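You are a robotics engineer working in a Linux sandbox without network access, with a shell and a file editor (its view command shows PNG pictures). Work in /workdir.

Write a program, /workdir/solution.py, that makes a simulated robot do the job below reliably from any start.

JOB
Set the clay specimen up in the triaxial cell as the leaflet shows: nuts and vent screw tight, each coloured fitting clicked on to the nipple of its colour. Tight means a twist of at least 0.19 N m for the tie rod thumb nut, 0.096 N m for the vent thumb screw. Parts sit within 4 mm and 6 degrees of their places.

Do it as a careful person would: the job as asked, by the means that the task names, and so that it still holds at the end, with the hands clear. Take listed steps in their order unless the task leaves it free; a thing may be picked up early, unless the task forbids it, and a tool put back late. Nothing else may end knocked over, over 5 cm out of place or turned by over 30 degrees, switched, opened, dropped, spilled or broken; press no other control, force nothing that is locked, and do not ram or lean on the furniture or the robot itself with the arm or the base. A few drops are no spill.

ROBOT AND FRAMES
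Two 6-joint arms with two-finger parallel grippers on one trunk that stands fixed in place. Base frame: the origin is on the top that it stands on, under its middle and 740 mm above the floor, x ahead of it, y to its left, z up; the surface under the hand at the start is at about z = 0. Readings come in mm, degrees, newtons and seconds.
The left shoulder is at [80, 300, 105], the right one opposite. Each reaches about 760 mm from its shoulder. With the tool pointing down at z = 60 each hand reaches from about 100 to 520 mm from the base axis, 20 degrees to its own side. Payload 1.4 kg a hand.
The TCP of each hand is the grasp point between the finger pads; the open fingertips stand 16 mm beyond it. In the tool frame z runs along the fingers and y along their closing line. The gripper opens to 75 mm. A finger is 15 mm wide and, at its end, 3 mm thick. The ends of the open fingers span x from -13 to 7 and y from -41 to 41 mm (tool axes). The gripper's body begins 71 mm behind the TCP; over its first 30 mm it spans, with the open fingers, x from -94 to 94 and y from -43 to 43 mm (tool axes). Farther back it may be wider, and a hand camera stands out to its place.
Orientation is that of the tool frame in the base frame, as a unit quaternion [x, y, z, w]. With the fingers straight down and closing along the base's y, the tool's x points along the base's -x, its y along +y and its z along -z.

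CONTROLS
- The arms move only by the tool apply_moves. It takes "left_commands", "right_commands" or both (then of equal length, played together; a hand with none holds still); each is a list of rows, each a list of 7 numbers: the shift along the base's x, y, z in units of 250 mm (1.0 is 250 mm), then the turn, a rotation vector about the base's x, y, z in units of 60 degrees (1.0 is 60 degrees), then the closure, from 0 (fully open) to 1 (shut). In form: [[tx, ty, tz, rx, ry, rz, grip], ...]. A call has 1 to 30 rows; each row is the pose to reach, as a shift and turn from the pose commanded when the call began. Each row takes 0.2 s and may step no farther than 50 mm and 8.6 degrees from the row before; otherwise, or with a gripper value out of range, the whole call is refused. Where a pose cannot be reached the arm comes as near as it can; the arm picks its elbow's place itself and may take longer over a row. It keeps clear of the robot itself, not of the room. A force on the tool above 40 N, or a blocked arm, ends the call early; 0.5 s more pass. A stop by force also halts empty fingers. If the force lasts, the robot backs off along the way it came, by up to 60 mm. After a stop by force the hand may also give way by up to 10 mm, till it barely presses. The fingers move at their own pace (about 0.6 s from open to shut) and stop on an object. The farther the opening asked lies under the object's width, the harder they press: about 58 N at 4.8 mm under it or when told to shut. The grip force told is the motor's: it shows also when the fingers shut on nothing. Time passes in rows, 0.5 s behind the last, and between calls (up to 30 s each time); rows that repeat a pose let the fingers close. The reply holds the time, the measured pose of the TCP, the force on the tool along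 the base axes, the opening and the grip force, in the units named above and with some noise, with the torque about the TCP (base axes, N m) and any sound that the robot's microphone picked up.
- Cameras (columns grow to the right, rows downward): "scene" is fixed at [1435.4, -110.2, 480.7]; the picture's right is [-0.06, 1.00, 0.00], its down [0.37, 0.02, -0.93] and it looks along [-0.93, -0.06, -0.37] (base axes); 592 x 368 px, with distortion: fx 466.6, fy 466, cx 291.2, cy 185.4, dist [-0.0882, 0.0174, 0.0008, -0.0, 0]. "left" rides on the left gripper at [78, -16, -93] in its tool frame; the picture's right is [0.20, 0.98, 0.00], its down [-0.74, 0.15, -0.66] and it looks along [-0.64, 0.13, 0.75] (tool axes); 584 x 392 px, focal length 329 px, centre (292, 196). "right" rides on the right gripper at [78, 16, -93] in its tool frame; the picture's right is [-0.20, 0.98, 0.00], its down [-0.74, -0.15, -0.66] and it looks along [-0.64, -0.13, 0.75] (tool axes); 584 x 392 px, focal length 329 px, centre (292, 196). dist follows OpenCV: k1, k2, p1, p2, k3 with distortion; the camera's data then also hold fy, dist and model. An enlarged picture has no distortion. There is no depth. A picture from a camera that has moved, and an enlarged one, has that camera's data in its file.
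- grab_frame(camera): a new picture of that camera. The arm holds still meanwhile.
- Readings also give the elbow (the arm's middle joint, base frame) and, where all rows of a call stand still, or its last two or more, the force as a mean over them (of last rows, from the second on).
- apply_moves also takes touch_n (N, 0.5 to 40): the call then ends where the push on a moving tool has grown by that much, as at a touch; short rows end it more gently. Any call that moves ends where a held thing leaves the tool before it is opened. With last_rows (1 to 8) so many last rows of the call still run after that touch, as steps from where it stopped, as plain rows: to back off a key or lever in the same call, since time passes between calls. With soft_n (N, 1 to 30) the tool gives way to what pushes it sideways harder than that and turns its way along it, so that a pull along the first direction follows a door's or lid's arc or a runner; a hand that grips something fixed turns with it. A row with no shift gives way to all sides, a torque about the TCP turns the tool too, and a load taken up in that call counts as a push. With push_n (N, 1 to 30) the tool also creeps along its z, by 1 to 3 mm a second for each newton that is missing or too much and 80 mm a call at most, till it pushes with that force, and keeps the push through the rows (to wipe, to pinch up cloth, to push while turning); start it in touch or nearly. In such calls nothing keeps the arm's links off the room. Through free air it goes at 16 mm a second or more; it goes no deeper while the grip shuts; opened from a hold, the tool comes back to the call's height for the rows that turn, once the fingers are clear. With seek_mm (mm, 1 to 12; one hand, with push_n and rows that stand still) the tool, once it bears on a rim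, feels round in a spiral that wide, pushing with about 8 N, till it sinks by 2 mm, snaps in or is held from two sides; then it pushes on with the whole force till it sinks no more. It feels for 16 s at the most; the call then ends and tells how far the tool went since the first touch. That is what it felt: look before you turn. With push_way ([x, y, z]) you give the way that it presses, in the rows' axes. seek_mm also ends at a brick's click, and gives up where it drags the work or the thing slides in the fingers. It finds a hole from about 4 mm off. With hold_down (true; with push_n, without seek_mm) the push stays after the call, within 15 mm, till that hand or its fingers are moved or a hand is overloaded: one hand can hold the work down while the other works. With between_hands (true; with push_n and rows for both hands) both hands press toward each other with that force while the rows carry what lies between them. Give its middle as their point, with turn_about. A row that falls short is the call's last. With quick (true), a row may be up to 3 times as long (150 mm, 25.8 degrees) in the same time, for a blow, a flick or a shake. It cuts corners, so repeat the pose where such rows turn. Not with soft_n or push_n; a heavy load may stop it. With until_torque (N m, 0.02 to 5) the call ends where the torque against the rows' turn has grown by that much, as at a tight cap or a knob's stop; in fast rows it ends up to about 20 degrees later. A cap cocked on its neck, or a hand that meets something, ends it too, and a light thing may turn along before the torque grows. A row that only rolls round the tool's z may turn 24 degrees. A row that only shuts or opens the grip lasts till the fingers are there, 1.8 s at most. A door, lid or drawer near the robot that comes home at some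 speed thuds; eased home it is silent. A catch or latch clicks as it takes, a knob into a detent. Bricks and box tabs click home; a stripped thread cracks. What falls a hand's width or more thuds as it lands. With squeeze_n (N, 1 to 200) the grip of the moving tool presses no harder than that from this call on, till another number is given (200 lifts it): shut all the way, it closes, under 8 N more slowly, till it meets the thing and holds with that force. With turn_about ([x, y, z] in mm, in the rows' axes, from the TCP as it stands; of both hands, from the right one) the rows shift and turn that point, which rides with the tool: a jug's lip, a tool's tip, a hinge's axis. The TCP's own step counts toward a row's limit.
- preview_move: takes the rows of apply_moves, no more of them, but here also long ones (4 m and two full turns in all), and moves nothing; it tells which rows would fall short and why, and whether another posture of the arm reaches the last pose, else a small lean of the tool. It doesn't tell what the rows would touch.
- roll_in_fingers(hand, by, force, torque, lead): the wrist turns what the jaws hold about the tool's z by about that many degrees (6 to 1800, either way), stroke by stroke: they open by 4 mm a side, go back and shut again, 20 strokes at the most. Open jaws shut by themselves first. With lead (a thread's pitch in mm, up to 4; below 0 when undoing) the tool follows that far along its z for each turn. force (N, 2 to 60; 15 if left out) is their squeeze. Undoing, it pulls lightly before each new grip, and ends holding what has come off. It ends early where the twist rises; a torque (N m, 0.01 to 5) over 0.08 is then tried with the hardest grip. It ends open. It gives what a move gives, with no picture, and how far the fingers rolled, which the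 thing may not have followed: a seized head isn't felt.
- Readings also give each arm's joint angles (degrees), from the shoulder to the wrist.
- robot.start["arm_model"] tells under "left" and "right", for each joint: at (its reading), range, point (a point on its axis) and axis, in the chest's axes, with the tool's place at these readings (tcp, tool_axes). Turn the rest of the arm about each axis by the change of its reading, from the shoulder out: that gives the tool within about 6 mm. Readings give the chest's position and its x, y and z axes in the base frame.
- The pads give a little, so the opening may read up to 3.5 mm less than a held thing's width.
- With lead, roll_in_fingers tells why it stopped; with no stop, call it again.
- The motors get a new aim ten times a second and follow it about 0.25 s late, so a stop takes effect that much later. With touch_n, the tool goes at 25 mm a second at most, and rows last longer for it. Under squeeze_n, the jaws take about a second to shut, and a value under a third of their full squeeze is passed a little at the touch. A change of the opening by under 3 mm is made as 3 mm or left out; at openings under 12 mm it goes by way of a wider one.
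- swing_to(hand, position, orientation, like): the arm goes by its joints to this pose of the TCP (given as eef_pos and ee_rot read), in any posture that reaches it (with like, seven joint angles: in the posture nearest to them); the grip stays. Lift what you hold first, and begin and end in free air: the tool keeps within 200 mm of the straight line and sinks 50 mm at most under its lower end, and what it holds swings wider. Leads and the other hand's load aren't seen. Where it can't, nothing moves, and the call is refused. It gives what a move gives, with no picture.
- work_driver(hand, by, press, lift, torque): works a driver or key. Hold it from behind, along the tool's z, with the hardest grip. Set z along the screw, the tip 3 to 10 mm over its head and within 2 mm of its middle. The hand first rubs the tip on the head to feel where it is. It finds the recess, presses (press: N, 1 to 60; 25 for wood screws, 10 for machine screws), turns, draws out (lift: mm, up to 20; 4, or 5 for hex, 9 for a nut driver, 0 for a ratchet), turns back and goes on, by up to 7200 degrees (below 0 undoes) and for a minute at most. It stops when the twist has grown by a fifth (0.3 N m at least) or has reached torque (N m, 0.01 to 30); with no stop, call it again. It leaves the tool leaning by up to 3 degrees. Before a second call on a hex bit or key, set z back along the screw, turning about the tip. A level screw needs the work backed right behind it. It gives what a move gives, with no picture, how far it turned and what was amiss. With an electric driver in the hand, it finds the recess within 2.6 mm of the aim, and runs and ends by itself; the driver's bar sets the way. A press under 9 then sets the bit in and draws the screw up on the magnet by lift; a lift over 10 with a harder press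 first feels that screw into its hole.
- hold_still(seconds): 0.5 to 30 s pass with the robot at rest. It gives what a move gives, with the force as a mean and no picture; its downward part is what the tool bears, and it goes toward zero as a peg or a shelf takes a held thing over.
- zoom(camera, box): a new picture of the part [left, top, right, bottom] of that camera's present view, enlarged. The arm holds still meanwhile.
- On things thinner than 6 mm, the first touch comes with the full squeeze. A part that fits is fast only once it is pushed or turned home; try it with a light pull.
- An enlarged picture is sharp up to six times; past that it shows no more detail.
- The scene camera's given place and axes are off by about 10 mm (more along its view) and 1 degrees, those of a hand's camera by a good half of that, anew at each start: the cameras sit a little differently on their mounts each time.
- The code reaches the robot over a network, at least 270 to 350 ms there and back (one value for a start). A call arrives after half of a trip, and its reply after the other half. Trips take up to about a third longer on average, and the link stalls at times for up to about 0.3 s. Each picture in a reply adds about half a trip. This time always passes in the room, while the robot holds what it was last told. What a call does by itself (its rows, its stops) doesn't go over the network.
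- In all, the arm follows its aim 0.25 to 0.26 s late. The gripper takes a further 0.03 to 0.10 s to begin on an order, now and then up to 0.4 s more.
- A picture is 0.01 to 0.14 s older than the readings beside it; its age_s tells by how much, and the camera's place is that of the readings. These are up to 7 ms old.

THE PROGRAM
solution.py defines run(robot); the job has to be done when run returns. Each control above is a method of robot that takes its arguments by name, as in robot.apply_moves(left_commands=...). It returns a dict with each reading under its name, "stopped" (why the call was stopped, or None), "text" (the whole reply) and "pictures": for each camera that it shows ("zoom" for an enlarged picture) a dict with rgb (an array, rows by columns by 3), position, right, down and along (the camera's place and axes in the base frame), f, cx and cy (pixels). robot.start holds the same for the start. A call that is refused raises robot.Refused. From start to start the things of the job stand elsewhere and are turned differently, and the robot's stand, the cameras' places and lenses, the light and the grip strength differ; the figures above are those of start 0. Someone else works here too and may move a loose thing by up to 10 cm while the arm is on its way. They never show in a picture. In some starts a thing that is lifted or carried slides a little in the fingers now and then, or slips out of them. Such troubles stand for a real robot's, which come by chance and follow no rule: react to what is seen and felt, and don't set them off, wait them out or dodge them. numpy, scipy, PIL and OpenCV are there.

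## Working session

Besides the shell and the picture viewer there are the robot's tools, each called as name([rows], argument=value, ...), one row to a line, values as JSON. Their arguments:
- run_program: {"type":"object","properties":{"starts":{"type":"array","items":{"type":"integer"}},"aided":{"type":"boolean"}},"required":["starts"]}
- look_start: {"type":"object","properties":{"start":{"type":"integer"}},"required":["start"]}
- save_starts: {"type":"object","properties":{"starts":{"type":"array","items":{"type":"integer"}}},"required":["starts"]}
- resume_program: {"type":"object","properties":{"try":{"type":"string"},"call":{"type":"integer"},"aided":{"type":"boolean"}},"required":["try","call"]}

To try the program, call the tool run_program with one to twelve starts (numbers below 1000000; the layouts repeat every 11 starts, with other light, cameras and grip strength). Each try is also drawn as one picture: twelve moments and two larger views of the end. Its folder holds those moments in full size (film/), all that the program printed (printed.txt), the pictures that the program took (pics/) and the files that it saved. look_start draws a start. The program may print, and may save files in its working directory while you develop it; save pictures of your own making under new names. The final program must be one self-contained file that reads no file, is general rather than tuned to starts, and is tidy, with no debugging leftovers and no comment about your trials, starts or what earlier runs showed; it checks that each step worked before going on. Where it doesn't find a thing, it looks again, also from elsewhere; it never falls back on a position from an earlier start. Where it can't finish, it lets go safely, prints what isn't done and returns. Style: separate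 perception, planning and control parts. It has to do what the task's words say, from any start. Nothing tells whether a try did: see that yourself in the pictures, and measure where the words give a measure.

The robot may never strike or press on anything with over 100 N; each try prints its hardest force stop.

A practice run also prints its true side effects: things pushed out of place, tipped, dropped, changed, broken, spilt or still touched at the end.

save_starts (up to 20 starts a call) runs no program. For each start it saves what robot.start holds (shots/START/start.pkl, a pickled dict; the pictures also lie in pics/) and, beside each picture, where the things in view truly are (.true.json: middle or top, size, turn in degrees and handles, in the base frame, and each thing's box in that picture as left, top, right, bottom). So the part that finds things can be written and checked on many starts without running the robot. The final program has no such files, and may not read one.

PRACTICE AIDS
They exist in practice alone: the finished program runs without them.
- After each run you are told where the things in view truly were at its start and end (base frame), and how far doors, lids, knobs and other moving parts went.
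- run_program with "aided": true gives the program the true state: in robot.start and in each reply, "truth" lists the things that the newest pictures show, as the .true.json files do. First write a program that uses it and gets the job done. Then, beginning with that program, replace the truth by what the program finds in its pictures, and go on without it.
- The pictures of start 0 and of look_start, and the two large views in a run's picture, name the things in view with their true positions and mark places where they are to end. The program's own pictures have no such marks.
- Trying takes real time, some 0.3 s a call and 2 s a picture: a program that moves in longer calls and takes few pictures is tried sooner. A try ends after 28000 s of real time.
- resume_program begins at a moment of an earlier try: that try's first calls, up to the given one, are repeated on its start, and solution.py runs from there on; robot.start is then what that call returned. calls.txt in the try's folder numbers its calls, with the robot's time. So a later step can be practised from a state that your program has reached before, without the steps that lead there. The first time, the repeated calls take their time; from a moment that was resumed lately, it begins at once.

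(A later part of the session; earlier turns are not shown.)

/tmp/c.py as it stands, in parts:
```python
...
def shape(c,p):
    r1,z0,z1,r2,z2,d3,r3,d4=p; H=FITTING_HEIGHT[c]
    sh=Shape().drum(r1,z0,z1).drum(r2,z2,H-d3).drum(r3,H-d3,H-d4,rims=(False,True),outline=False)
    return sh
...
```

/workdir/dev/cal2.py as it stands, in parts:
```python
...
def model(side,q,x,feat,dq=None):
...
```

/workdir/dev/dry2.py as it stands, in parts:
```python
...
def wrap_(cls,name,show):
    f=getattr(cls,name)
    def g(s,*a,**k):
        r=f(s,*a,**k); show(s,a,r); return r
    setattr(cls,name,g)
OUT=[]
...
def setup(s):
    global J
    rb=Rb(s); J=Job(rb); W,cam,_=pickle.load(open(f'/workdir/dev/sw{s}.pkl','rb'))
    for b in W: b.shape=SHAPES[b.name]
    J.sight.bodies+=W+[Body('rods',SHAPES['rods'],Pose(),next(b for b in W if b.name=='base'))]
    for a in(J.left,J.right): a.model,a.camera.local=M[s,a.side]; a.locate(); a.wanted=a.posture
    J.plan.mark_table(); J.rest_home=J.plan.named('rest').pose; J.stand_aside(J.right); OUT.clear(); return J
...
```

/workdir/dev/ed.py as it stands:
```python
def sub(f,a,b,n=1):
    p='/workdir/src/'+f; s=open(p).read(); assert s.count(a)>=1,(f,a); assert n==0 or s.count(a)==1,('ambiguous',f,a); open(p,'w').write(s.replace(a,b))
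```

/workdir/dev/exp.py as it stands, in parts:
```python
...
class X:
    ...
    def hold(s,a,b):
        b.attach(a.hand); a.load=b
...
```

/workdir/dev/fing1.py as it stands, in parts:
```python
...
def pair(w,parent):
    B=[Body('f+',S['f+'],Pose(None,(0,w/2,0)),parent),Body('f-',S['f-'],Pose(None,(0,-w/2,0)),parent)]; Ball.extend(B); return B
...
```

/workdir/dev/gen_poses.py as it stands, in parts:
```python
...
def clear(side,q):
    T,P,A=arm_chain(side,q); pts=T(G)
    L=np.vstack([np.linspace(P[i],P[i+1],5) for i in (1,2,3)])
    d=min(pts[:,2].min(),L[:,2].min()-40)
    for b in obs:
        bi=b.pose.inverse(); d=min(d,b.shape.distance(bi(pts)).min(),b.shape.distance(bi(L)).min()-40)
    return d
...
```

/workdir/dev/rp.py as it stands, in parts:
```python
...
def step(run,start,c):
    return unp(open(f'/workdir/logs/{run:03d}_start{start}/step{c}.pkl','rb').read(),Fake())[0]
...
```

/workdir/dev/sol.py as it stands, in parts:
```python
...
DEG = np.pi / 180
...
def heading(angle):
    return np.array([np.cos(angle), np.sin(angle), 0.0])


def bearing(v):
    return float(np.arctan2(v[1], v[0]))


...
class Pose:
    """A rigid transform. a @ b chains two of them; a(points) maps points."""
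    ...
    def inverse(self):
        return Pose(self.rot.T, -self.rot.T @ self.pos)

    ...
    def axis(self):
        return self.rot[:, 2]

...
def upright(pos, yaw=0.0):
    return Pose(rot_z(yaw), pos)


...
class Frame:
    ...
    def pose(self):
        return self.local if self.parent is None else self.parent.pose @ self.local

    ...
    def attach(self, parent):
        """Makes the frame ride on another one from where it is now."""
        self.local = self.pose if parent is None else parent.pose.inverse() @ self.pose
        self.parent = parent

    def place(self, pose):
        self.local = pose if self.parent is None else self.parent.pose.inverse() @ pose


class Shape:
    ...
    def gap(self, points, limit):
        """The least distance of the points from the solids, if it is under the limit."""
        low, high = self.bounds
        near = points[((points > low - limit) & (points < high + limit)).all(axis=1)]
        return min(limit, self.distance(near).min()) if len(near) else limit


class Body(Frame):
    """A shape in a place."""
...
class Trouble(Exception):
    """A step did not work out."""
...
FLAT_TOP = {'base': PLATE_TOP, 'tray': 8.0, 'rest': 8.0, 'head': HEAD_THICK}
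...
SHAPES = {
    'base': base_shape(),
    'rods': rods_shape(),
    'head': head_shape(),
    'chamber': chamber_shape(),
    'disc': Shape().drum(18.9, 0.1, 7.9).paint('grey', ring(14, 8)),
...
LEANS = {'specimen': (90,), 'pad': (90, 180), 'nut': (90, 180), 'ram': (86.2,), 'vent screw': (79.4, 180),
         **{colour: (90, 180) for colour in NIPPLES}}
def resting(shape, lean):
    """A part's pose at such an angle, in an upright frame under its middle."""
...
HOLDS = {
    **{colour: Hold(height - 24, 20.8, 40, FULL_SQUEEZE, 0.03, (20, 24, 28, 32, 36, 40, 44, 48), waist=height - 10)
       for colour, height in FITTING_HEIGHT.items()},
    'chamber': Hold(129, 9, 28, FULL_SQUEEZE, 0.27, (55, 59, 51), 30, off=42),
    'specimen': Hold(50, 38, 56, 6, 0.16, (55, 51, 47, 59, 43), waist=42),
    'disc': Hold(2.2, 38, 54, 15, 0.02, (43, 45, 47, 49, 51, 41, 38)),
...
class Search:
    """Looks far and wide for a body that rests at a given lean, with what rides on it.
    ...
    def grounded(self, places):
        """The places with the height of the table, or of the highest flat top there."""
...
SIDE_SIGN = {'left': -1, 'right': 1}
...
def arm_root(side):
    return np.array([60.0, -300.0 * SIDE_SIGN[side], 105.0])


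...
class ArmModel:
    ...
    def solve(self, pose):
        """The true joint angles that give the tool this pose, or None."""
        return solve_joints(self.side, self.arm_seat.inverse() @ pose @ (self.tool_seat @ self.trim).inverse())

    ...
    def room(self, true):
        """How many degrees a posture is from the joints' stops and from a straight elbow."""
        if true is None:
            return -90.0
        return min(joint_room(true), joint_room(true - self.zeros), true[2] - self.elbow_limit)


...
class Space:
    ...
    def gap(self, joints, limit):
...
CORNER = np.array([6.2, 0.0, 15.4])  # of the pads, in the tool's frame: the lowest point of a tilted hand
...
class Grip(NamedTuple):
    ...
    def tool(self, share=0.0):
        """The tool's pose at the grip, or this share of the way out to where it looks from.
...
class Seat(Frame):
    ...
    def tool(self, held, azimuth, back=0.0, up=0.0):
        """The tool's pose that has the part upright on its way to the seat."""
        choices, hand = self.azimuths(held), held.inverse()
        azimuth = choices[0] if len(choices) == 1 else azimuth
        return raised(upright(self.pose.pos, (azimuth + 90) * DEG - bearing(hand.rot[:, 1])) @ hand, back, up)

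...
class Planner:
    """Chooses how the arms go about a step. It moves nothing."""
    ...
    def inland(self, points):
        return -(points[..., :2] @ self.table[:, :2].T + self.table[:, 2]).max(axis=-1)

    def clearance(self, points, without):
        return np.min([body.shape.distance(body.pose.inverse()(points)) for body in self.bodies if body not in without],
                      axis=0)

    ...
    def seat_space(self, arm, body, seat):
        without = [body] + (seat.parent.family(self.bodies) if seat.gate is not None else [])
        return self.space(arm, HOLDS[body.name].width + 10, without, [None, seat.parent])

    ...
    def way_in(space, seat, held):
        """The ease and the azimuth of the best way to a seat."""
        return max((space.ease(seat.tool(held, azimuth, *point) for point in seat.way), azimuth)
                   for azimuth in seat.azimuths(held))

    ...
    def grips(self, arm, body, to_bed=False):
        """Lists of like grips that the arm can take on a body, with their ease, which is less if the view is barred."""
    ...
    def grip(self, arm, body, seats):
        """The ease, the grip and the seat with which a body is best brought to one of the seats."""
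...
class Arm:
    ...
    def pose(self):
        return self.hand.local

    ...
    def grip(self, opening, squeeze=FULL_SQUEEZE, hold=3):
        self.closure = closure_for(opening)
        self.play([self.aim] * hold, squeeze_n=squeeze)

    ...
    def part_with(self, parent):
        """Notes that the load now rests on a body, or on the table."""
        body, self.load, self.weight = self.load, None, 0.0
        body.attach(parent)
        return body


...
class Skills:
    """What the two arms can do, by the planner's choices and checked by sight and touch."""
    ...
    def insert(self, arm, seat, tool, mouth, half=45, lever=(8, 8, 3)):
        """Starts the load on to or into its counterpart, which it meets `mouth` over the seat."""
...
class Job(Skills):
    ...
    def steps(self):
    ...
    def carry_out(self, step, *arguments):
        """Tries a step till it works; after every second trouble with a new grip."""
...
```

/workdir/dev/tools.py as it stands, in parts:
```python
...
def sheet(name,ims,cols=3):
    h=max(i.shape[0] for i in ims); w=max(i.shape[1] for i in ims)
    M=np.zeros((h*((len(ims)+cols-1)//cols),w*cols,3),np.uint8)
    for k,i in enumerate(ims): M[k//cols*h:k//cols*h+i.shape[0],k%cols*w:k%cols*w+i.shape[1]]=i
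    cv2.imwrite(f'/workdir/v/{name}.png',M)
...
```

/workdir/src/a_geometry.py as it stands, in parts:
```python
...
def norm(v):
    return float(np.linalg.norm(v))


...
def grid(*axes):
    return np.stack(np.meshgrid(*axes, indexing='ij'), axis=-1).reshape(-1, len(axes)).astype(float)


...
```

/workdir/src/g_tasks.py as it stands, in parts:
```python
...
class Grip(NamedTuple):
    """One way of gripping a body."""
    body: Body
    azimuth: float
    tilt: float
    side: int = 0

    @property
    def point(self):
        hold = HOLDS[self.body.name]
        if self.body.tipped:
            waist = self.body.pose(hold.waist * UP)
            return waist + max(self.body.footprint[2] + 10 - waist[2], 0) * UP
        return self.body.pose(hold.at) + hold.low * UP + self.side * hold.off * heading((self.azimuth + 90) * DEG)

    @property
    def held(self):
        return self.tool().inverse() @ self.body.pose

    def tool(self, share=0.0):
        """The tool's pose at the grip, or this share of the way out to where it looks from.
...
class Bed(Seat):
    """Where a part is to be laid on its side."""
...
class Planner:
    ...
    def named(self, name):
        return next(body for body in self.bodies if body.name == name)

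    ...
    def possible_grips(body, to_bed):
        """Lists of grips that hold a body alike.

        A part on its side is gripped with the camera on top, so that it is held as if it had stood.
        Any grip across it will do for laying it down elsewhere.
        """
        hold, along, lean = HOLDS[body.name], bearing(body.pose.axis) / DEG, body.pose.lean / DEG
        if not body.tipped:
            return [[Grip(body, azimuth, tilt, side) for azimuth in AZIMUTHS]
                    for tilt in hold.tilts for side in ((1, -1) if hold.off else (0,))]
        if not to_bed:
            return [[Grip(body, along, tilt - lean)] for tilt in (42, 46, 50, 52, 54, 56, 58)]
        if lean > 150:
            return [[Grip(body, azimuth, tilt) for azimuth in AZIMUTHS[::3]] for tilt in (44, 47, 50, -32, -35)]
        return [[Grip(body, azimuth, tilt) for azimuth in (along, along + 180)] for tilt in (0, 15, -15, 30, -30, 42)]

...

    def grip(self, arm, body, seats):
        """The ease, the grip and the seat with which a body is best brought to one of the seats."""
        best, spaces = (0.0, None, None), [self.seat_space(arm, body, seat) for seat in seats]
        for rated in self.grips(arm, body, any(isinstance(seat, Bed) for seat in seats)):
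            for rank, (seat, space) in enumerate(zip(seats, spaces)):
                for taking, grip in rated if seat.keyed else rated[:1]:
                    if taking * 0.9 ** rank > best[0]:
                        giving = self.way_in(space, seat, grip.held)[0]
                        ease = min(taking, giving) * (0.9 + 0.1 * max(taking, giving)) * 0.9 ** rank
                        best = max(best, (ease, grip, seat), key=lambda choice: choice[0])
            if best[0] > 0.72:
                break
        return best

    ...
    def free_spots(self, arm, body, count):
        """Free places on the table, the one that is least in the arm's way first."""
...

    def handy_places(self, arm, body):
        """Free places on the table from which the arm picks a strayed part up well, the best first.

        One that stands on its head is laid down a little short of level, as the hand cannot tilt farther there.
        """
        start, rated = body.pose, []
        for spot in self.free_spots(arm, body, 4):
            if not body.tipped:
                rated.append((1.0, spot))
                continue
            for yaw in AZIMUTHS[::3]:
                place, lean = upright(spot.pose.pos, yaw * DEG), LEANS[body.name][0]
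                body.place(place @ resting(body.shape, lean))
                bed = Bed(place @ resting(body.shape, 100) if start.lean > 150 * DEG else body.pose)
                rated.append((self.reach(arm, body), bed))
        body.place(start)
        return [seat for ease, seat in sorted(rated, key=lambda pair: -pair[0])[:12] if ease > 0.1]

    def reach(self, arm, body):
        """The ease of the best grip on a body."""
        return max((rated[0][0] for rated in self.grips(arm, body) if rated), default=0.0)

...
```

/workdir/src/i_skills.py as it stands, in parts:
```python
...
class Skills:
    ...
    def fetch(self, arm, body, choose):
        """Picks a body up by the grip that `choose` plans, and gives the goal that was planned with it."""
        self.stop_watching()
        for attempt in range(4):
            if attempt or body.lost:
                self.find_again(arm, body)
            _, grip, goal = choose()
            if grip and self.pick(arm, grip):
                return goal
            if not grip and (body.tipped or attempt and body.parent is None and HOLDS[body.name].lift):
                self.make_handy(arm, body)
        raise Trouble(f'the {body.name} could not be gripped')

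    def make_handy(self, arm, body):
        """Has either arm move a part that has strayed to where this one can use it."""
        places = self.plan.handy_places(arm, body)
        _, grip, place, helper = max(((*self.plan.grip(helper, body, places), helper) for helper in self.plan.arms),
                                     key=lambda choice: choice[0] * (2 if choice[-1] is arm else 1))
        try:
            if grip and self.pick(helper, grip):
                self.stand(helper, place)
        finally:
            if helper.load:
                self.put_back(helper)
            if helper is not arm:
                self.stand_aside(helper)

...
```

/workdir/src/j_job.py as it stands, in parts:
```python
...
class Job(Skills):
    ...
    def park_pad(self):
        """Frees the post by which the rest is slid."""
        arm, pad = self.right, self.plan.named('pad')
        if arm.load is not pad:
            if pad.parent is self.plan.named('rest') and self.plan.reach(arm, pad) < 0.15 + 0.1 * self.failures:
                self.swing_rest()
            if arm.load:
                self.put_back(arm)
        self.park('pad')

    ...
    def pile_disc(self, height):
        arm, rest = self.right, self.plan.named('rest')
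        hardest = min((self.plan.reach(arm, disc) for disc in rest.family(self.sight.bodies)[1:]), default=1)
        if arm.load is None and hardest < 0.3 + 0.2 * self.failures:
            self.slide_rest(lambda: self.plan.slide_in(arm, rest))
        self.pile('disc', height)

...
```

```bash
cd /workdir; export OMP_NUM_THREADS=1; sed -i 's/    for b in W: b.shape=SHAPES\[b.name\]/    for b in W: b.shape=SHAPES[b.name]; b.home=Frame(b.local,b.parent); b.lost=False/' dev/dry2.py; cat > dev/dry3.py <<'E'
"""dry run with parts dropped at every step"""
import sys; sys.path.insert(0,'/workdir/dev')
import dry2
from dry2 import *
def fa(s,a,b): b.lost=False
Skills.find_again=fa
seed=int(next((x[2:] for x in sys.argv if x.startswith('-s')),0))
pk=Skills.pick; S={}
def pick(s,arm,grip):
    r=pk(s,arm,grip); b=grip.body
    if r and S['on'] and b.name not in('rest','head','chamber'):
        S['on']=False; arm.part_with(None); others=[o for o in s.sight.bodies if o is not b]
        while 1:
            lean=rng.choice([*LEANS.get(b.name,(0,)),LEANS.get(b.name,(0,))[0]]); se=Search([],[b],others,lean)
            p=se.grounded(np.r_[arm.pose.pos[:2]+rng.normal(0,45,2),0,0][None])[0]
            b.place(upright(p[:3],rng.uniform(0,7))@se.rest)
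            sk=b.pose(b.shape.skin)
            if s.plan.clearance(sk,[b]).min()>-1.5 and s.plan.inland(p)>-30: break
        gaps={o:o.shape.gap(o.pose.inverse()([b.footprint]),12) for o in others if o.name in FLAT_TOP}
        b.attach(min(gaps,key=gaps.get) if p[2]>3 else None); b.lost=True
        OUT.clear(); OUT.append(f'DROP {lean} {p[:3].round()} h{bearing(b.pose.axis)/DEG:.0f}'); arm.opening=0
        raise Trouble('slip')
    return r
Skills.pick=pick
wrap_(Skills,'make_handy',lambda s,a,r:OUT.append('HANDY'))
wrap_(Skills,'put_back',lambda s,a,r:OUT.append('BACK'))
for s in [int(x) for x in sys.argv[1:] if x[0]!='-']:
    J=setup(s); rng=np.random.default_rng(s+100*seed); print('== layout',s%11)
    for name,step,*args in J.steps()[1:]:
        if any(w in name for w in('running','tighten')): continue
        t=time.process_time(); OUT.clear(); err=''; S['on']=True
        def f(*a):
            try: step(*a)
            except Exception as e:
                if str(e)!='slip': OUT.append('!'+str(e)); 
                if not isinstance(e,Trouble): traceback.print_exc()
                raise
        state={b:(b.local,b.parent) for b in J.sight.bodies}
        try: J.carry_out(f,*args)
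        except Exception as e: err='FAILED'
        if V or err or any(o[0]=='!' for o in OUT): print(f'  {name}: {time.process_time()-t:.0f}s',' '.join(OUT)[:330],err,flush=True)
        if err:
            for b,(l,p) in state.items(): b.local,b.parent,b.lost=l,p,False
            J.left.load=J.right.load=None; S['on']=False; J.carry_out(step,*args)
E
(timeout 550 python3 dev/dry2.py 11 12 13 14 15 16 17 18 19 20 21 > /tmp/d2.txt 2>&1 &); timeout 550 python3 dev/dry3.py -v 12; sleep 200; grep -v '^  cpu' /tmp/d2.txt | tr '\n' ' '
```

```text
== layout 1
  the red fitting: 2s DROP 90 [384. 175.   0.] h-91 NONE 0.40 az89 t0 @[ 134. -145.] 0.03 az89 t42 @[ 272. -185.] ->az-162 ->az-271 BACK !there is no free way for the left arm NONE 0.40 az89 t0 @[ 134. -145.] 0.03 az89 t42 @[ 272. -185.] ->az-162 ->az-271 BACK !there is no free way for the left arm NONE 0.40 az89 t0 @[ 134. -145.] 0.03 az89 t42 @[ 27 FAILED
  the blue fitting: 7s DROP 180 [425. 160.   0.] h1 NONE NONE NONE HANDY NONE NONE NONE HANDY NONE NONE NONE HANDY NONE NONE NONE HANDY !the blue could not be gripped NONE NONE NONE HANDY NONE NONE NONE HANDY NONE NONE NONE HANDY NONE NONE NONE HANDY !the blue could not be gripped NONE NONE NONE HANDY NONE NONE NONE HANDY NONE NONE NONE HANDY NONE NON FAILED
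  the yellow fitting: 7s DROP 180 [408. 174.   0.] h12 NONE NONE NONE HANDY NONE NONE NONE HANDY NONE NONE NONE HANDY NONE NONE NONE HANDY !the yellow could not be gripped NONE NONE NONE HANDY NONE NONE NONE HANDY NONE NONE NONE HANDY NONE NONE NONE HANDY !the yellow could not be gripped NONE NONE NONE HANDY NONE NONE NONE HANDY NONE NONE NONE HANDY NON FAILED
  setting the chamber aside: 0s 0.98 az6 t55 s1 @[330. 175.] ->az66 
  setting the specimen aside: 5s DROP 90 [ 560. -122.    0.] h-91 0.17 az-91 t-44.0 @[450. 100.] ->az48 
  setting the loading pad aside: 10s DROP 90 [ 644. -126.    8.] h26 0.98 az84 t45 @[112.  66.] hook16 tilt57 [ 715. -208.],-177 hook16 tilt57 [ 715. -208.],-177 ->az84 BACK NONE NONE NONE aside HANDY NONE NONE NONE aside HANDY NONE NONE NONE aside HANDY NONE NONE NONE aside HANDY !the pad could not be gripped 0.98 az84 t45 @[112.  66.] hook16 tilt45 [ 734. -254.], FAILED
  the lower disc: 8s DROP 0 [ 607. -214.    0.] h0 NONE NONE NONE NONE aside HANDY NONE NONE NONE aside HANDY NONE NONE NONE aside HANDY !the disc could not be gripped 0.73 az6 t49 NONE 0.73 az6 t49 ->az355 
  the specimen: 9s DROP 90 [453.  70.   0.] h54 NONE NONE NONE aside HANDY NONE NONE NONE aside HANDY NONE NONE NONE aside HANDY NONE NONE NONE aside HANDY !the specimen could not be gripped NONE NONE NONE aside HANDY NONE NONE NONE aside HANDY NONE NONE NONE aside HANDY NONE NONE NONE aside HANDY !the specimen could not be gripped NONE NONE NONE  FAILED
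  the upper disc: 6s NONE NONE NONE NONE aside HANDY NONE NONE NONE aside HANDY NONE NONE NONE aside HANDY !the disc could not be gripped NONE NONE NONE NONE aside HANDY NONE NONE NONE aside HANDY NONE NONE NONE aside HANDY !the disc could not be gripped NONE NONE NONE NONE aside HANDY NONE NONE NONE aside HANDY NONE NONE NONE aside HANDY !the disc  FAILED
== layout 0 == layout 1 == layout 2 == layout 3 == layout 4 == layout 5 == layout 6 Traceback (most recent call last):
  File "/workdir/dev/dry3.py", line 33, in f
    try: step(*a)
         ~~~~^^^^
  File "/workdir/dev/sol.py", line 2775, in pile_disc
    self.slide_rest(lambda: self.plan.slide_in(arm, rest))
    ~~~~~~~~~~~~~~~^^^^^^^^^^^^^^^^^^^^^^^^^^^^^^^^^^^^^^^
  File "/workdir/dev/sol.py", line 2752, in slide_rest
    goal = self.fetch(arm, rest, choose)
  File "/workdir/dev/sol.py", line 2279, in fetch
    _, grip, goal = choose()
                    ~~~~~~^^
  File "/workdir/dev/sol.py", line 2775, in <lambda>
    self.slide_rest(lambda: self.plan.slide_in(arm, rest))
                            ~~~~~~~~~~~~~~~~~~^^^^^^^^^^^
  File "/workdir/dev/sol.py", line 1884, in slide_in
    and max(norm((goal(load.local.pos) - root)[:2]) for load in loads) < reach]
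        ~~~^^^^^^^^^^^^^^^^^^^^^^^^^^^^^^^^^^^^^^^^^^^^^^^^^^^^^^^^^^^
ValueError: max() iterable argument is empty
Traceback (most recent call last):
  File "/workdir/dev/dry3.py", line 33, in f
    try: step(*a)
         ~~~~^^^^
  File "/workdir/dev/sol.py", line 2775, in pile_disc
    self.slide_rest(lambda: self.plan.slide_in(arm, rest))
    ~~~~~~~~~~~~~~~^^^^^^^^^^^^^^^^^^^^^^^^^^^^^^^^^^^^^^^
  File "/workdir/dev/sol.py", line 2752, in slide_rest
    goal = self.fetch(arm, rest, choose)
  File "/workdir/dev/sol.py", line 2279, in fetch
    _, grip, goal = choose()
                    ~~~~~~^^
  File "/workdir/dev/sol.py", line 2775, in <lambda>
    self.slide_rest(lambda: self.plan.slide_in(arm, rest))
                            ~~~~~~~~~~~~~~~~~~^^^^^^^^^^^
  File "/workdir/dev/sol.py", line 1884, in slide_in
    and max(norm((goal(load.local.pos) - root)[:2]) for load in loads) < reach]
        ~~~^^^^^^^^^^^^^^^^^^^^^^^^^^^^^^^^^^^^^^^^^^^^^^^^^^^^^^^^^^^
ValueError: max() iterable argument is empty
Traceback (most recent call last):
  File "/workdir/dev/dry3.py", line 44, in <module>
    J.left.load=J.right.load=None; S['on']=False; J.carry_out(step,*args)
                                                  ~~~~~~~~~~~^^^^^^^^^^^^
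  File "/workdir/dev/sol.py", line 2606, in carry_out
    return step(*arguments)
  File "/workdir/dev/sol.py", line 2775, in pile_disc
    self.slide_rest(lambda: self.plan.slide_in(arm, rest))
    ~~~~~~~~~~~~~~~^^^^^^^^^^^^^^^^^^^^^^^^^^^^^^^^^^^^^^^
  File "/workdir/dev/sol.py", line 2752, in slide_rest
    goal = self.fetch(arm, rest, choose)
  File "/workdir/dev/sol.py", line 2279, in fetch
    _, grip, goal = choose()
                    ~~~~~~^^
  File "/workdir/dev/sol.py", line 2775, in <lambda>
    self.slide_rest(lambda: self.plan.slide_in(arm, rest))
                            ~~~~~~~~~~~~~~~~~~^^^^^^^^^^^
  File "/workdir/dev/sol.py", line 1884, in slide_in
    and max(norm((goal(load.local.pos) - root)[:2]) for load in loads) < reach]
        ~~~^^^^^^^^^^^^^^^^^^^^^^^^^^^^^^^^^^^^^^^^^^^^^^^^^^^^^^^^^^^
ValueError: max() iterable argument is empty
```

```bash
cd /workdir; export OMP_NUM_THREADS=1; cat > dev/t4.py <<'E'
import sys; sys.path.insert(0,'/workdir/dev')
from dry2 import *
J=setup(12); arm=J.right; far=Body('x',SHAPES['nut'],Pose(None,(2000,0,0)))
for name in ('specimen','red'):
  b=Body(name,SHAPES[name],Pose()); P=Planner([far,b],(J.left,J.right))
  for bed in (False,True):
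    print(name,'relay' if bed else 'right','rows reach; cols heading-radial',list(range(-180,180,30)))
    for r in (250,320,390,460,530,600,670):
        o=[]
        for h in range(-180,180,15):
            b.place(upright(arm_root('right')*(1,1,0)+r*heading(.5),.5+h*DEG)@resting(b.shape,90))
            G=[g[0] for g in P.grips(arm,b,bed) if g]
            e,g=max(G,key=lambda p:p[0]) if G else (0,None)
            o.append(f'{min(9,int(e*10))}{g.tilt+(0 if bed else 90):3.0f}' if g else ' .  ')
        print(r,'|'.join(o))
E
python3 dev/t4.py;  grep -v '^  cpu' /tmp/d2.txt | tr '\n' ' '
```

```text
specimen right rows reach; cols heading-radial [-180, -150, -120, -90, -60, -30, 0, 30, 60, 90, 120, 150]
250  .  | .  | .  |4 50|6 58|7 58|7 58|4 58|2 58| .  | .  | .  | .  | .  | .  | .  |2 58|4 58|7 58|7 58|6 58|5 50| .  | .  
320  .  | .  | .  |0 46|6 58|7 58|6 58|2 58| .  | .  | .  | .  | .  | .  | .  | .  | .  |2 58|6 58|7 58|6 58|0 46| .  | .  
390  .  | .  | .  | .  |5 50|7 58|4 58| .  | .  | .  | .  | .  | .  | .  | .  | .  | .  | .  |4 58|7 58|5 52| .  | .  | .  
460  .  | .  | .  | .  |3 52|6 54| .  | .  | .  | .  | .  | .  | .  | .  | .  | .  | .  | .  | .  |6 54|4 52| .  | .  | .  
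530  .  | .  | .  | .  |2 52| .  | .  | .  | .  | .  | .  | .  | .  | .  | .  | .  | .  | .  | .  | .  |2 52| .  | .  | .  
600  .  | .  | .  | .  | .  | .  | .  | .  | .  | .  | .  | .  | .  | .  | .  | .  | .  | .  | .  | .  | .  | .  | .  | .  
670  .  | .  | .  | .  | .  | .  | .  | .  | .  | .  | .  | .  | .  | .  | .  | .  | .  | .  | .  | .  | .  | .  | .  | .  
specimen relay rows reach; cols heading-radial [-180, -150, -120, -90, -60, -30, 0, 30, 60, 90, 120, 150]
250 9  0|9  0|9  0|9  0|8  0|8  0|8  0|8  0|8  0|9  0|9  0|9  0|9  0|9  0|9  0|9  0|8  0|8  0|8  0|8  0|8  0|9  0|9  0|9  0
320 9  0|9  0|9  0|9  0|8  0|8  0|8  0|8  0|8  0|9  0|9  0|9  0|9  0|9  0|9  0|9  0|8  0|8  0|8  0|8  0|8  0|9  0|9  0|9  0
390 9 42|9 15|9 15|8 15|8 15|7 15|7  0|7 15|8 15|8 15|9 15|9 15|9 42|9 15|9 15|8 15|8 15|7 15|7  0|7 15|8 15|8 15|9 15|9 15
460 9 42|9 15|9 15|8 15|7 30|6-30|1  0|6-30|7 30|8 30|9 15|9 15|9 42|9 15|9 15|8 30|7 30|6-30|1  0|6-30|7 30|8 15|9 15|9 15
530 9 42|9 30|8 42|7 42|3 42| .  | .  | .  |3 42|7 42|8 42|9 30|9 42|9 30|8 42|7 42|3 42| .  | .  | .  |3 42|7 42|8 42|9 30
600 9 42|7 42|2 42| .  | .  | .  | .  | .  | .  | .  |0 42|5 42|7 42|5 42|0 42| .  | .  | .  | .  | .  | .  | .  |2 42|7 42
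670  .  | .  | .  | .  | .  | .  | .  | .  | .  | .  | .  | .  | .  | .  | .  | .  | .  | .  | .  | .  | .  | .  | .  | .  
red right rows reach; cols heading-radial [-180, -150, -120, -90, -60, -30, 0, 30, 60, 90, 120, 150]
250  .  | .  | .  |4 54|6 58|7 58|7 58|5 58|2 58|0 58| .  | .  | .  | .  | .  |0 58|2 58|5 58|7 58|7 58|7 58|4 54| .  | .  
320  .  | .  | .  |0 50|6 58|7 58|7 58|3 58| .  | .  | .  | .  | .  | .  | .  | .  | .  |3 58|7 58|7 58|6 58|1 50| .  | .  
390  .  | .  | .  | .  |5 54|7 58|4 58| .  | .  | .  | .  | .  | .  | .  | .  | .  | .  | .  |4 58|7 58|5 56| .  | .  | .  
460  .  | .  | .  | .  |3 56|6 58| .  | .  | .  | .  | .  | .  | .  | .  | .  | .  | .  | .  | .  |6 58|4 56| .  | .  | .  
530  .  | .  | .  | .  |2 56| .  | .  | .  | .  | .  | .  | .  | .  | .  | .  | .  | .  | .  | .  | .  |2 56| .  | .  | .  
600  .  | .  | .  | .  | .  | .  | .  | .  | .  | .  | .  | .  | .  | .  | .  | .  | .  | .  | .  | .  | .  | .  | .  | .  
670  .  | .  | .  | .  | .  | .  | .  | .  | .  | .  | .  | .  | .  | .  | .  | .  | .  | .  | .  | .  | .  | .  | .  | .  
red relay rows reach; cols heading-radial [-180, -150, -120, -90, -60, -30, 0, 30, 60, 90, 120, 150]
250 9  0|9  0|9  0|9  0|8  0|8  0|8  0|8  0|8  0|9  0|9  0|9  0|9  0|9  0|9  0|9  0|8  0|8  0|8  0|8  0|8  0|9  0|9  0|9  0
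320 9  0|9  0|9  0|9  0|8  0|8  0|8  0|8  0|8  0|9  0|9  0|9  0|9  0|9  0|9  0|9  0|8  0|8  0|8  0|8  0|8  0|9  0|9  0|9  0
390 9 42|9 15|9 15|8 15|8 15|8  0|8  0|7 15|8 15|8 15|9 15|9 15|9 42|9 15|9 15|8 15|8 15|7 15|8  0|8  0|8 15|8 15|9 15|9 15
460 9 42|9 15|9 15|8 15|7 30|7-30|2  0|7-30|7 30|8 15|9 15|9 15|9 42|9 15|9 15|8 15|7 30|6-30|2  0|7-30|7 30|8 15|9 15|9 15
530 9 42|9 30|8 30|7 42|4 42| .  | .  | .  |4 42|7 42|8 42|9 30|9 30|9 30|8 42|7 42|3 42| .  | .  | .  |4 42|7 42|8 30|9 30
600 9 42|9 42|3 42| .  | .  | .  | .  | .  | .  | .  |0 42|5 42|7 42|5 42|0 42| .  | .  | .  | .  | .  | .  | .  |4 42|9 42
670  .  | .  | .  | .  | .  | .  | .  | .  | .  | .  | .  | .  | .  | .  | .  | .  | .  | .  | .  | .  | .  | .  | .  | .  
== layout 0 == layout 1 == layout 2 == layout 3 == layout 4 == layout 5 == layout 6 == layout 7 
```

```bash
cd /workdir; export OMP_NUM_THREADS=1; cat > /tmp/e5.py <<'E'
import sys,re; sys.path.insert(0,'/workdir/dev')
from ed import sub
s=open('/workdir/src/g_tasks.py').read()
a=s.index('    def handy_places'); b=s.index('    def reach(self')
s=s[:a]+'''    def handy_places(self, arm, body):
        """Free places on the table from which the arm picks a strayed part up well, the best first.

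        One that stands on its head is laid down a little short of level, as the hand cannot tilt farther there.
        """
        if not body.tipped:
            return self.free_spots(arm, body, 6)
        start, rated, sign = body.pose, [], SIDE_SIGN[arm.side]
        for far, way in grid((280, 335, 390), sign * np.arange(-40, 71, 11)):
            spot = arm_root(arm.side) * (1, 1, 0) + far * heading(way * DEG)
            if self.inland(spot) > 30 and self.clearance(spot[None], [body])[0] > 45 and sign * spot[1] < 0:
                for place in (upright(spot, (way + turn) * DEG) for turn in (90, 110, -90, -110)):
                    body.place(place @ resting(body.shape, LEANS[body.name][0]))
                    bed = Bed(place @ resting(body.shape, 100) if start.lean > 150 * DEG else body.pose)
                    rated.append((self.reach(arm, body), bed))
        body.place(start)
        return [bed for ease, bed in sorted(rated, key=lambda pair: -pair[0])[:16] if ease > 0.1]

'''+s[b:]
s=s.replace('to_bed','anyhow')
open('/workdir/src/g_tasks.py','w').write(s)
sub('g_tasks.py','''        Any grip across it will do for laying it down elsewhere.''','''        `anyhow` allows grips that serve only to put a part down elsewhere.''')
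sub('g_tasks.py','''for tilt in hold.tilts for side in ((1, -1) if hold.off else (0,))]''','''for tilt in hold.tilts + (25, 10) * anyhow for side in ((1, -1) if hold.off else (0,))]''')
sub('g_tasks.py','def grip(self, arm, body, seats):','def grip(self, arm, body, seats, anyhow=False):')
sub('g_tasks.py','any(isinstance(seat, Bed) for seat in seats)','anyhow')
sub('i_skills.py','self.plan.grip(helper, body, places)','self.plan.grip(helper, body, places, True)')
sub('i_skills.py','attempt and body.parent is None and HOLDS[body.name].lift','attempt and HOLDS[body.name].lift')
sub('j_job.py','[1:]), default=1)','[1:]), default=np.inf)')
sub('j_job.py',"if pad.parent is self.plan.named('rest') and self.plan.reach","if pad.at_home and self.plan.reach")
sub('a_geometry.py','''    @property
    def tipped(self):''','''    @property
    def at_home(self):
        return not self.lost and norm(self.pose.pos - self.home.pose.pos) < 6

    @property
    def tipped(self):''')
E
python3 /tmp/e5.py; python3 dev/build.py; sed -i 's/print(f.  {name}: {time.process_time()-t:.0f}s.,. ..join(OUT)\[:330\]/print(f"  {name[-14:]}: {time.process_time()-t:.0f}s"," ".join(OUT)[:170]/' dev/dry3.py; (timeout 550 python3 dev/dry3.py -v 13 > /tmp/d3.txt 2>&1 &) ; timeout 550 python3 dev/dry3.py -v 12 2>&1 | tail -30; cat /tmp/d3.txt | tail -30
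```

```text
   chamber aside: 0s 0.98 az6 t55 s1 @[330. 175.] ->az66 
  specimen aside: 5s DROP 90 [ 560. -122.    0.] h-91 0.17 az-91 t-44.0 @[450. 100.] ->az48 
  ding pad aside: 5s DROP 90 [ 644. -126.    8.] h26 NONE NONE NONE aside HANDY NONE NONE NONE aside HANDY NONE NONE NONE aside HANDY NONE NONE NONE aside HANDY !the pad could not be gripped  FAILED
  the lower disc: 8s DROP 0 [ 607. -214.    0.] h0 NONE NONE NONE NONE aside HANDY NONE NONE NONE aside HANDY NONE NONE NONE aside HANDY !the disc could not be gripped 0.73 az6 t49 NONE 0.73  
  the specimen: 8s DROP 90 [453.  70.   0.] h54 NONE 0.25 az234 t0 @[ 283. -106.] NONE aside ->az-22 aside HANDY 0.60 az158 t-32.0 ->az355 
  the upper disc: 9s NONE NONE NONE NONE aside HANDY NONE NONE NONE aside HANDY NONE NONE NONE aside HANDY !the disc could not be gripped NONE NONE NONE NONE aside HANDY NONE NONE NONE aside  FAILED
Traceback (most recent call last):
  File "/workdir/dev/dry3.py", line 44, in <module>
    J.left.load=J.right.load=None; S['on']=False; J.carry_out(step,*args)
                                                  ~~~~~~~~~~~^^^^^^^^^^^^
  File "/workdir/dev/sol.py", line 2610, in carry_out
    return step(*arguments)
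  File "/workdir/dev/sol.py", line 2780, in pile_disc
    self.pile('disc', height)
    ~~~~~~~~~^^^^^^^^^^^^^^^^
  File "/workdir/dev/sol.py", line 2784, in pile
    self.install(name, seat, self.put_on_pile)
    ~~~~~~~~~~~~^^^^^^^^^^^^^^^^^^^^^^^^^^^^^^
  File "/workdir/dev/sol.py", line 2648, in install
    body = next(filter(on_seat, self.sight.bodies), None) or put(name, seat)
                                                             ~~~^^^^^^^^^^^^
  File "/workdir/dev/sol.py", line 2787, in put_on_pile
    self.bring(self.right, name, seat)
    ~~~~~~~~~~^^^^^^^^^^^^^^^^^^^^^^^^
  File "/workdir/dev/sol.py", line 2637, in bring
    self.fetch(arm, body, lambda: self.plan.grip(arm, body, [seat]))
    ~~~~~~~~~~^^^^^^^^^^^^^^^^^^^^^^^^^^^^^^^^^^^^^^^^^^^^^^^^^^^^^^
  File "/workdir/dev/sol.py", line 2288, in fetch
    raise Trouble(f'the {body.name} could not be gripped')
sol.Trouble: the disc could not be gripped
== layout 2
  he red fitting: 4s DROP 90 [198. 215.   8.] h105 NONE NONE NONE HANDY NONE NONE NONE HANDY NONE NONE NONE HANDY NONE NONE NONE HANDY !the red could not be gripped NONE NONE NONE HANDY NONE  FAILED
  e blue fitting: 2s DROP 90 [498. 140.   0.] h-114 NONE 0.27 az-114 t0 @[304. 162.] 0.02 az66 t42 @[423. 141.] ->az64 HANDY 0.76 az64 t-34.0 ->az-48 
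  yellow fitting: 1s DROP 90 [418. 215.   0.] h115 0.30 az115 t-36.0 ->az-36 aside 
   chamber aside: 0s 0.99 az12 t55 s1 @[390. 100.] ->az54 
  specimen aside: 4s DROP 90 [621. -87.   0.] h176 NONE NONE NONE aside HANDY NONE NONE NONE aside HANDY NONE NONE NONE aside HANDY NONE NONE NONE aside HANDY !the specimen could not be gripp FAILED
  ding pad aside: 3s DROP 90 [ 664. -242.    0.] h100 NONE NONE NONE aside HANDY NONE NONE NONE aside HANDY NONE NONE NONE aside HANDY NONE NONE NONE aside HANDY !the pad could not be gripped FAILED
  the lower disc: 3s DROP 0 [ 719. -192.    0.] h0 0.01 az24 t49 ->az334 
  the specimen: 3s DROP 90 [649.  -9.   0.] h-120 NONE NONE NONE aside HANDY NONE NONE NONE aside HANDY NONE NONE NONE aside HANDY NONE NONE NONE aside HANDY !the specimen could not be grip FAILED
  the upper disc: 4s DROP 0 [ 761. -329.    0.] h0 NONE NONE NONE NONE aside HANDY NONE NONE NONE aside HANDY NONE NONE NONE aside HANDY !the disc could not be gripped NONE NONE NONE NONE asi FAILED
  he loading pad: 3s DROP 90 [366. -87.  22.] h-140 NONE NONE NONE aside HANDY NONE NONE NONE aside HANDY NONE NONE NONE aside HANDY NONE NONE NONE aside HANDY !the pad could not be gripped N FAILED
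  disc rest back: 1s 0.73 az30 t49 [ 664. -210.],133->[ 738. -219.],121 
  the chamber: 1s 0.26 az48 t59 s-1 ->az-12 EYE[403.  93. 244.] 
  the head: 1s 0.71 az12 t50 aside 0.71 az12 t50 ->az-1 EYE[403.  93. 244.] 
  washer 1: 3s DROP 0 [269.  75.   8.] h-110 0.13 az150 t34 ->az24 EYE[403.  93. 244.] 
  washer 2: 2s DROP 0 [241.  22.   8.] h-110 0.08 az60 t34 ->az24 EYE[403.  93. 244.] 
  washer 3: 2s DROP 0 [196.  93.   8.] h-110 0.21 az162 t34 ->az36 EYE[403.  93. 244.] 
  starting nut 1: 3s DROP 180 [235.   9.   8.] h-98 NONE NONE NONE aside HANDY NONE NONE NONE aside HANDY NONE NONE NONE aside HANDY NONE NONE NONE aside HANDY !the nut could not be gripped N 
  starting nut 2: 6s DROP 90 [219. 102.   8.] h1 NONE NONE NONE aside HANDY NONE NONE NONE aside HANDY NONE NONE NONE aside HANDY NONE NONE NONE aside HANDY !the nut could not be gripped NONE FAILED
```

```bash
cd /workdir; export OMP_NUM_THREADS=1; cat > dev/t5.py <<'E'
import sys; sys.path.insert(0,'/workdir/dev')
from dry2 import *
for lay in (12,13):
  J=setup(lay); P=J.plan
  for name,arm,p,lean,h in (('nut',J.right,(235,9,8),180,0),('nut',J.right,(219,102,8),90,1),('blue',J.left,(425,160,0),180,0),('red',J.left,(198,215,8),90,105),('specimen',J.right,(621,-87,0),90,176)):
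    b=P.named(name); old=b.local,b.parent; b.place(upright(p,h*DEG)@resting(b.shape,lean))
    pl=P.handy_places(arm,b); G=[g[0] for g in P.grips(arm,b,True) if g]
    print(lay,name,len(pl),[(round(e,2),g.azimuth,g.tilt) for e,g in G])
    for e,g in G[:5]:
        if pl:
            sp=P.seat_space(arm,b,pl[0]); t=pl[0].tool(g.held,0); q=arm.model.solve(t)
            print('   tilt',round(np.arccos(-t.axis[2])/DEG),round(t.rot[2,0],1),'corner',t(CORNER)[2].round(1),'room',round(arm.model.room(q)),'gap',q is not None and round(sp.gap(q,20),1),max(P.way_in(sp,x,g.held)[0] for x in pl))
    b.local,b.parent=old
E
python3 dev/t5.py
```

```text
12 nut 1 [(np.float64(0.07), np.float64(0.0), 44), (np.float64(0.05), np.float64(0.0), 47), (np.float64(0.04), np.float64(0.0), 50)]
   tilt 36 0.6 corner 14.0 room 15 gap -21.7 -1.0
   tilt 33 0.5 corner 13.5 room 17 gap -23.0 -1.0
   tilt 30 0.5 corner 13.1 room 19 gap -22.2 -1.0
12 nut 1 [(np.float64(0.31), 181.00000000000003, 0), (np.float64(0.19), 1.0000000000000246, 15), (np.float64(0.23), 1.0000000000000246, 30), (np.float64(0.14), 1.0000000000000246, 42)]
   tilt 0 0.0 corner 7.8 room 35 gap 11.0 0.5386837696588765
   tilt 15 -0.3 corner 6.3 room 7 gap 5.5 0.14478400681772022
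   tilt 30 -0.5 corner 5.4 room -4 gap -7.8 -1.0
   tilt 42 -0.7 corner 5.0 room -15 gap -9.1 -1.0
12 blue 0 [(np.float64(0.98), np.float64(-18.0), 44), (np.float64(0.57), np.float64(-18.0), 47), (np.float64(0.09), np.float64(-18.0), 50), (np.float64(0.69), np.float64(90.0), -32), (np.float64(0.63), np.float64(90.0), -35)]
12 red 0 [(np.float64(0.17), 285.0, 0), (np.float64(0.15), 285.0, 15)]
12 specimen 1 [(np.float64(0.15), 356.0, 42)]
   tilt 42 -0.7 corner 10.7 room 29 gap 20.0 0.6603567852527583
13 nut 2 [(np.float64(0.83), np.float64(54.0), 44), (np.float64(0.83), np.float64(54.0), 47), (np.float64(0.62), np.float64(54.0), 50), (np.float64(0.1), np.float64(-54.0), -32)]
   tilt 36 0.6 corner 14.0 room 28 gap -38.6 -1.0
   tilt 33 0.5 corner 13.5 room 29 gap -34.2 -1.0
   tilt 30 0.5 corner 13.1 room 30 gap -28.2 -1.0
   tilt 48 -0.7 corner 6.5 room 0 gap -20.9 -1.0
13 nut 2 []
13 blue 1 [(np.float64(0.6), np.float64(54.0), 44), (np.float64(0.36), np.float64(54.0), 47), (np.float64(0.05), np.float64(54.0), 50), (np.float64(0.5), np.float64(-126.0), -32), (np.float64(0.49), np.float64(-126.0), -35)]
   tilt 36 0.6 corner 11.1 room 2 gap -11.1 -1.0
   tilt 33 0.5 corner 10.7 room 4 gap -10.2 -1.0
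   tilt 30 0.5 corner 10.3 room 7 gap -11.0 -1.0
   tilt 48 -0.7 corner 3.6 room -14 gap 6.2 -1.0
   tilt 45 -0.7 corner 3.6 room -12 gap 9.9 -1.0
13 red 4 []
13 specimen 1 []
```

```bash
cd /workdir; export OMP_NUM_THREADS=1; cat > dev/t6.py <<'E'
import sys; sys.path.insert(0,'/workdir/dev')
from dry2 import *
from tools import sheet
ims=[]
for lay in (11,12,13,14,17,21):
  J=setup(lay); P=J.plan; im=np.full((440,400,3),255,np.uint8)
  px=lambda p:(int(160-p[1]*.33),int(380-p[0]*.38))
  g=grid(np.arange(-100,1000,8),np.arange(-720,480,8),0)
  for p in g[P.inland(g)>0]: cv2.circle(im,px(p),2,(215,235,215),-1)
  for b in J.sight.bodies:
    for p in b.pose(b.shape.skin): cv2.circle(im,px(p),1,(90,60,60),-1)
  for sd in('left','right'):
    for r in(280,390):
      for a in range(-90,91,3): cv2.circle(im,px(arm_root(sd)+r*heading(a*DEG)),1,(0,0,255),-1)
  ims.append(im)
sheet('a',ims,3)
E
python3 dev/t6.py
```

```text
(no output)
```

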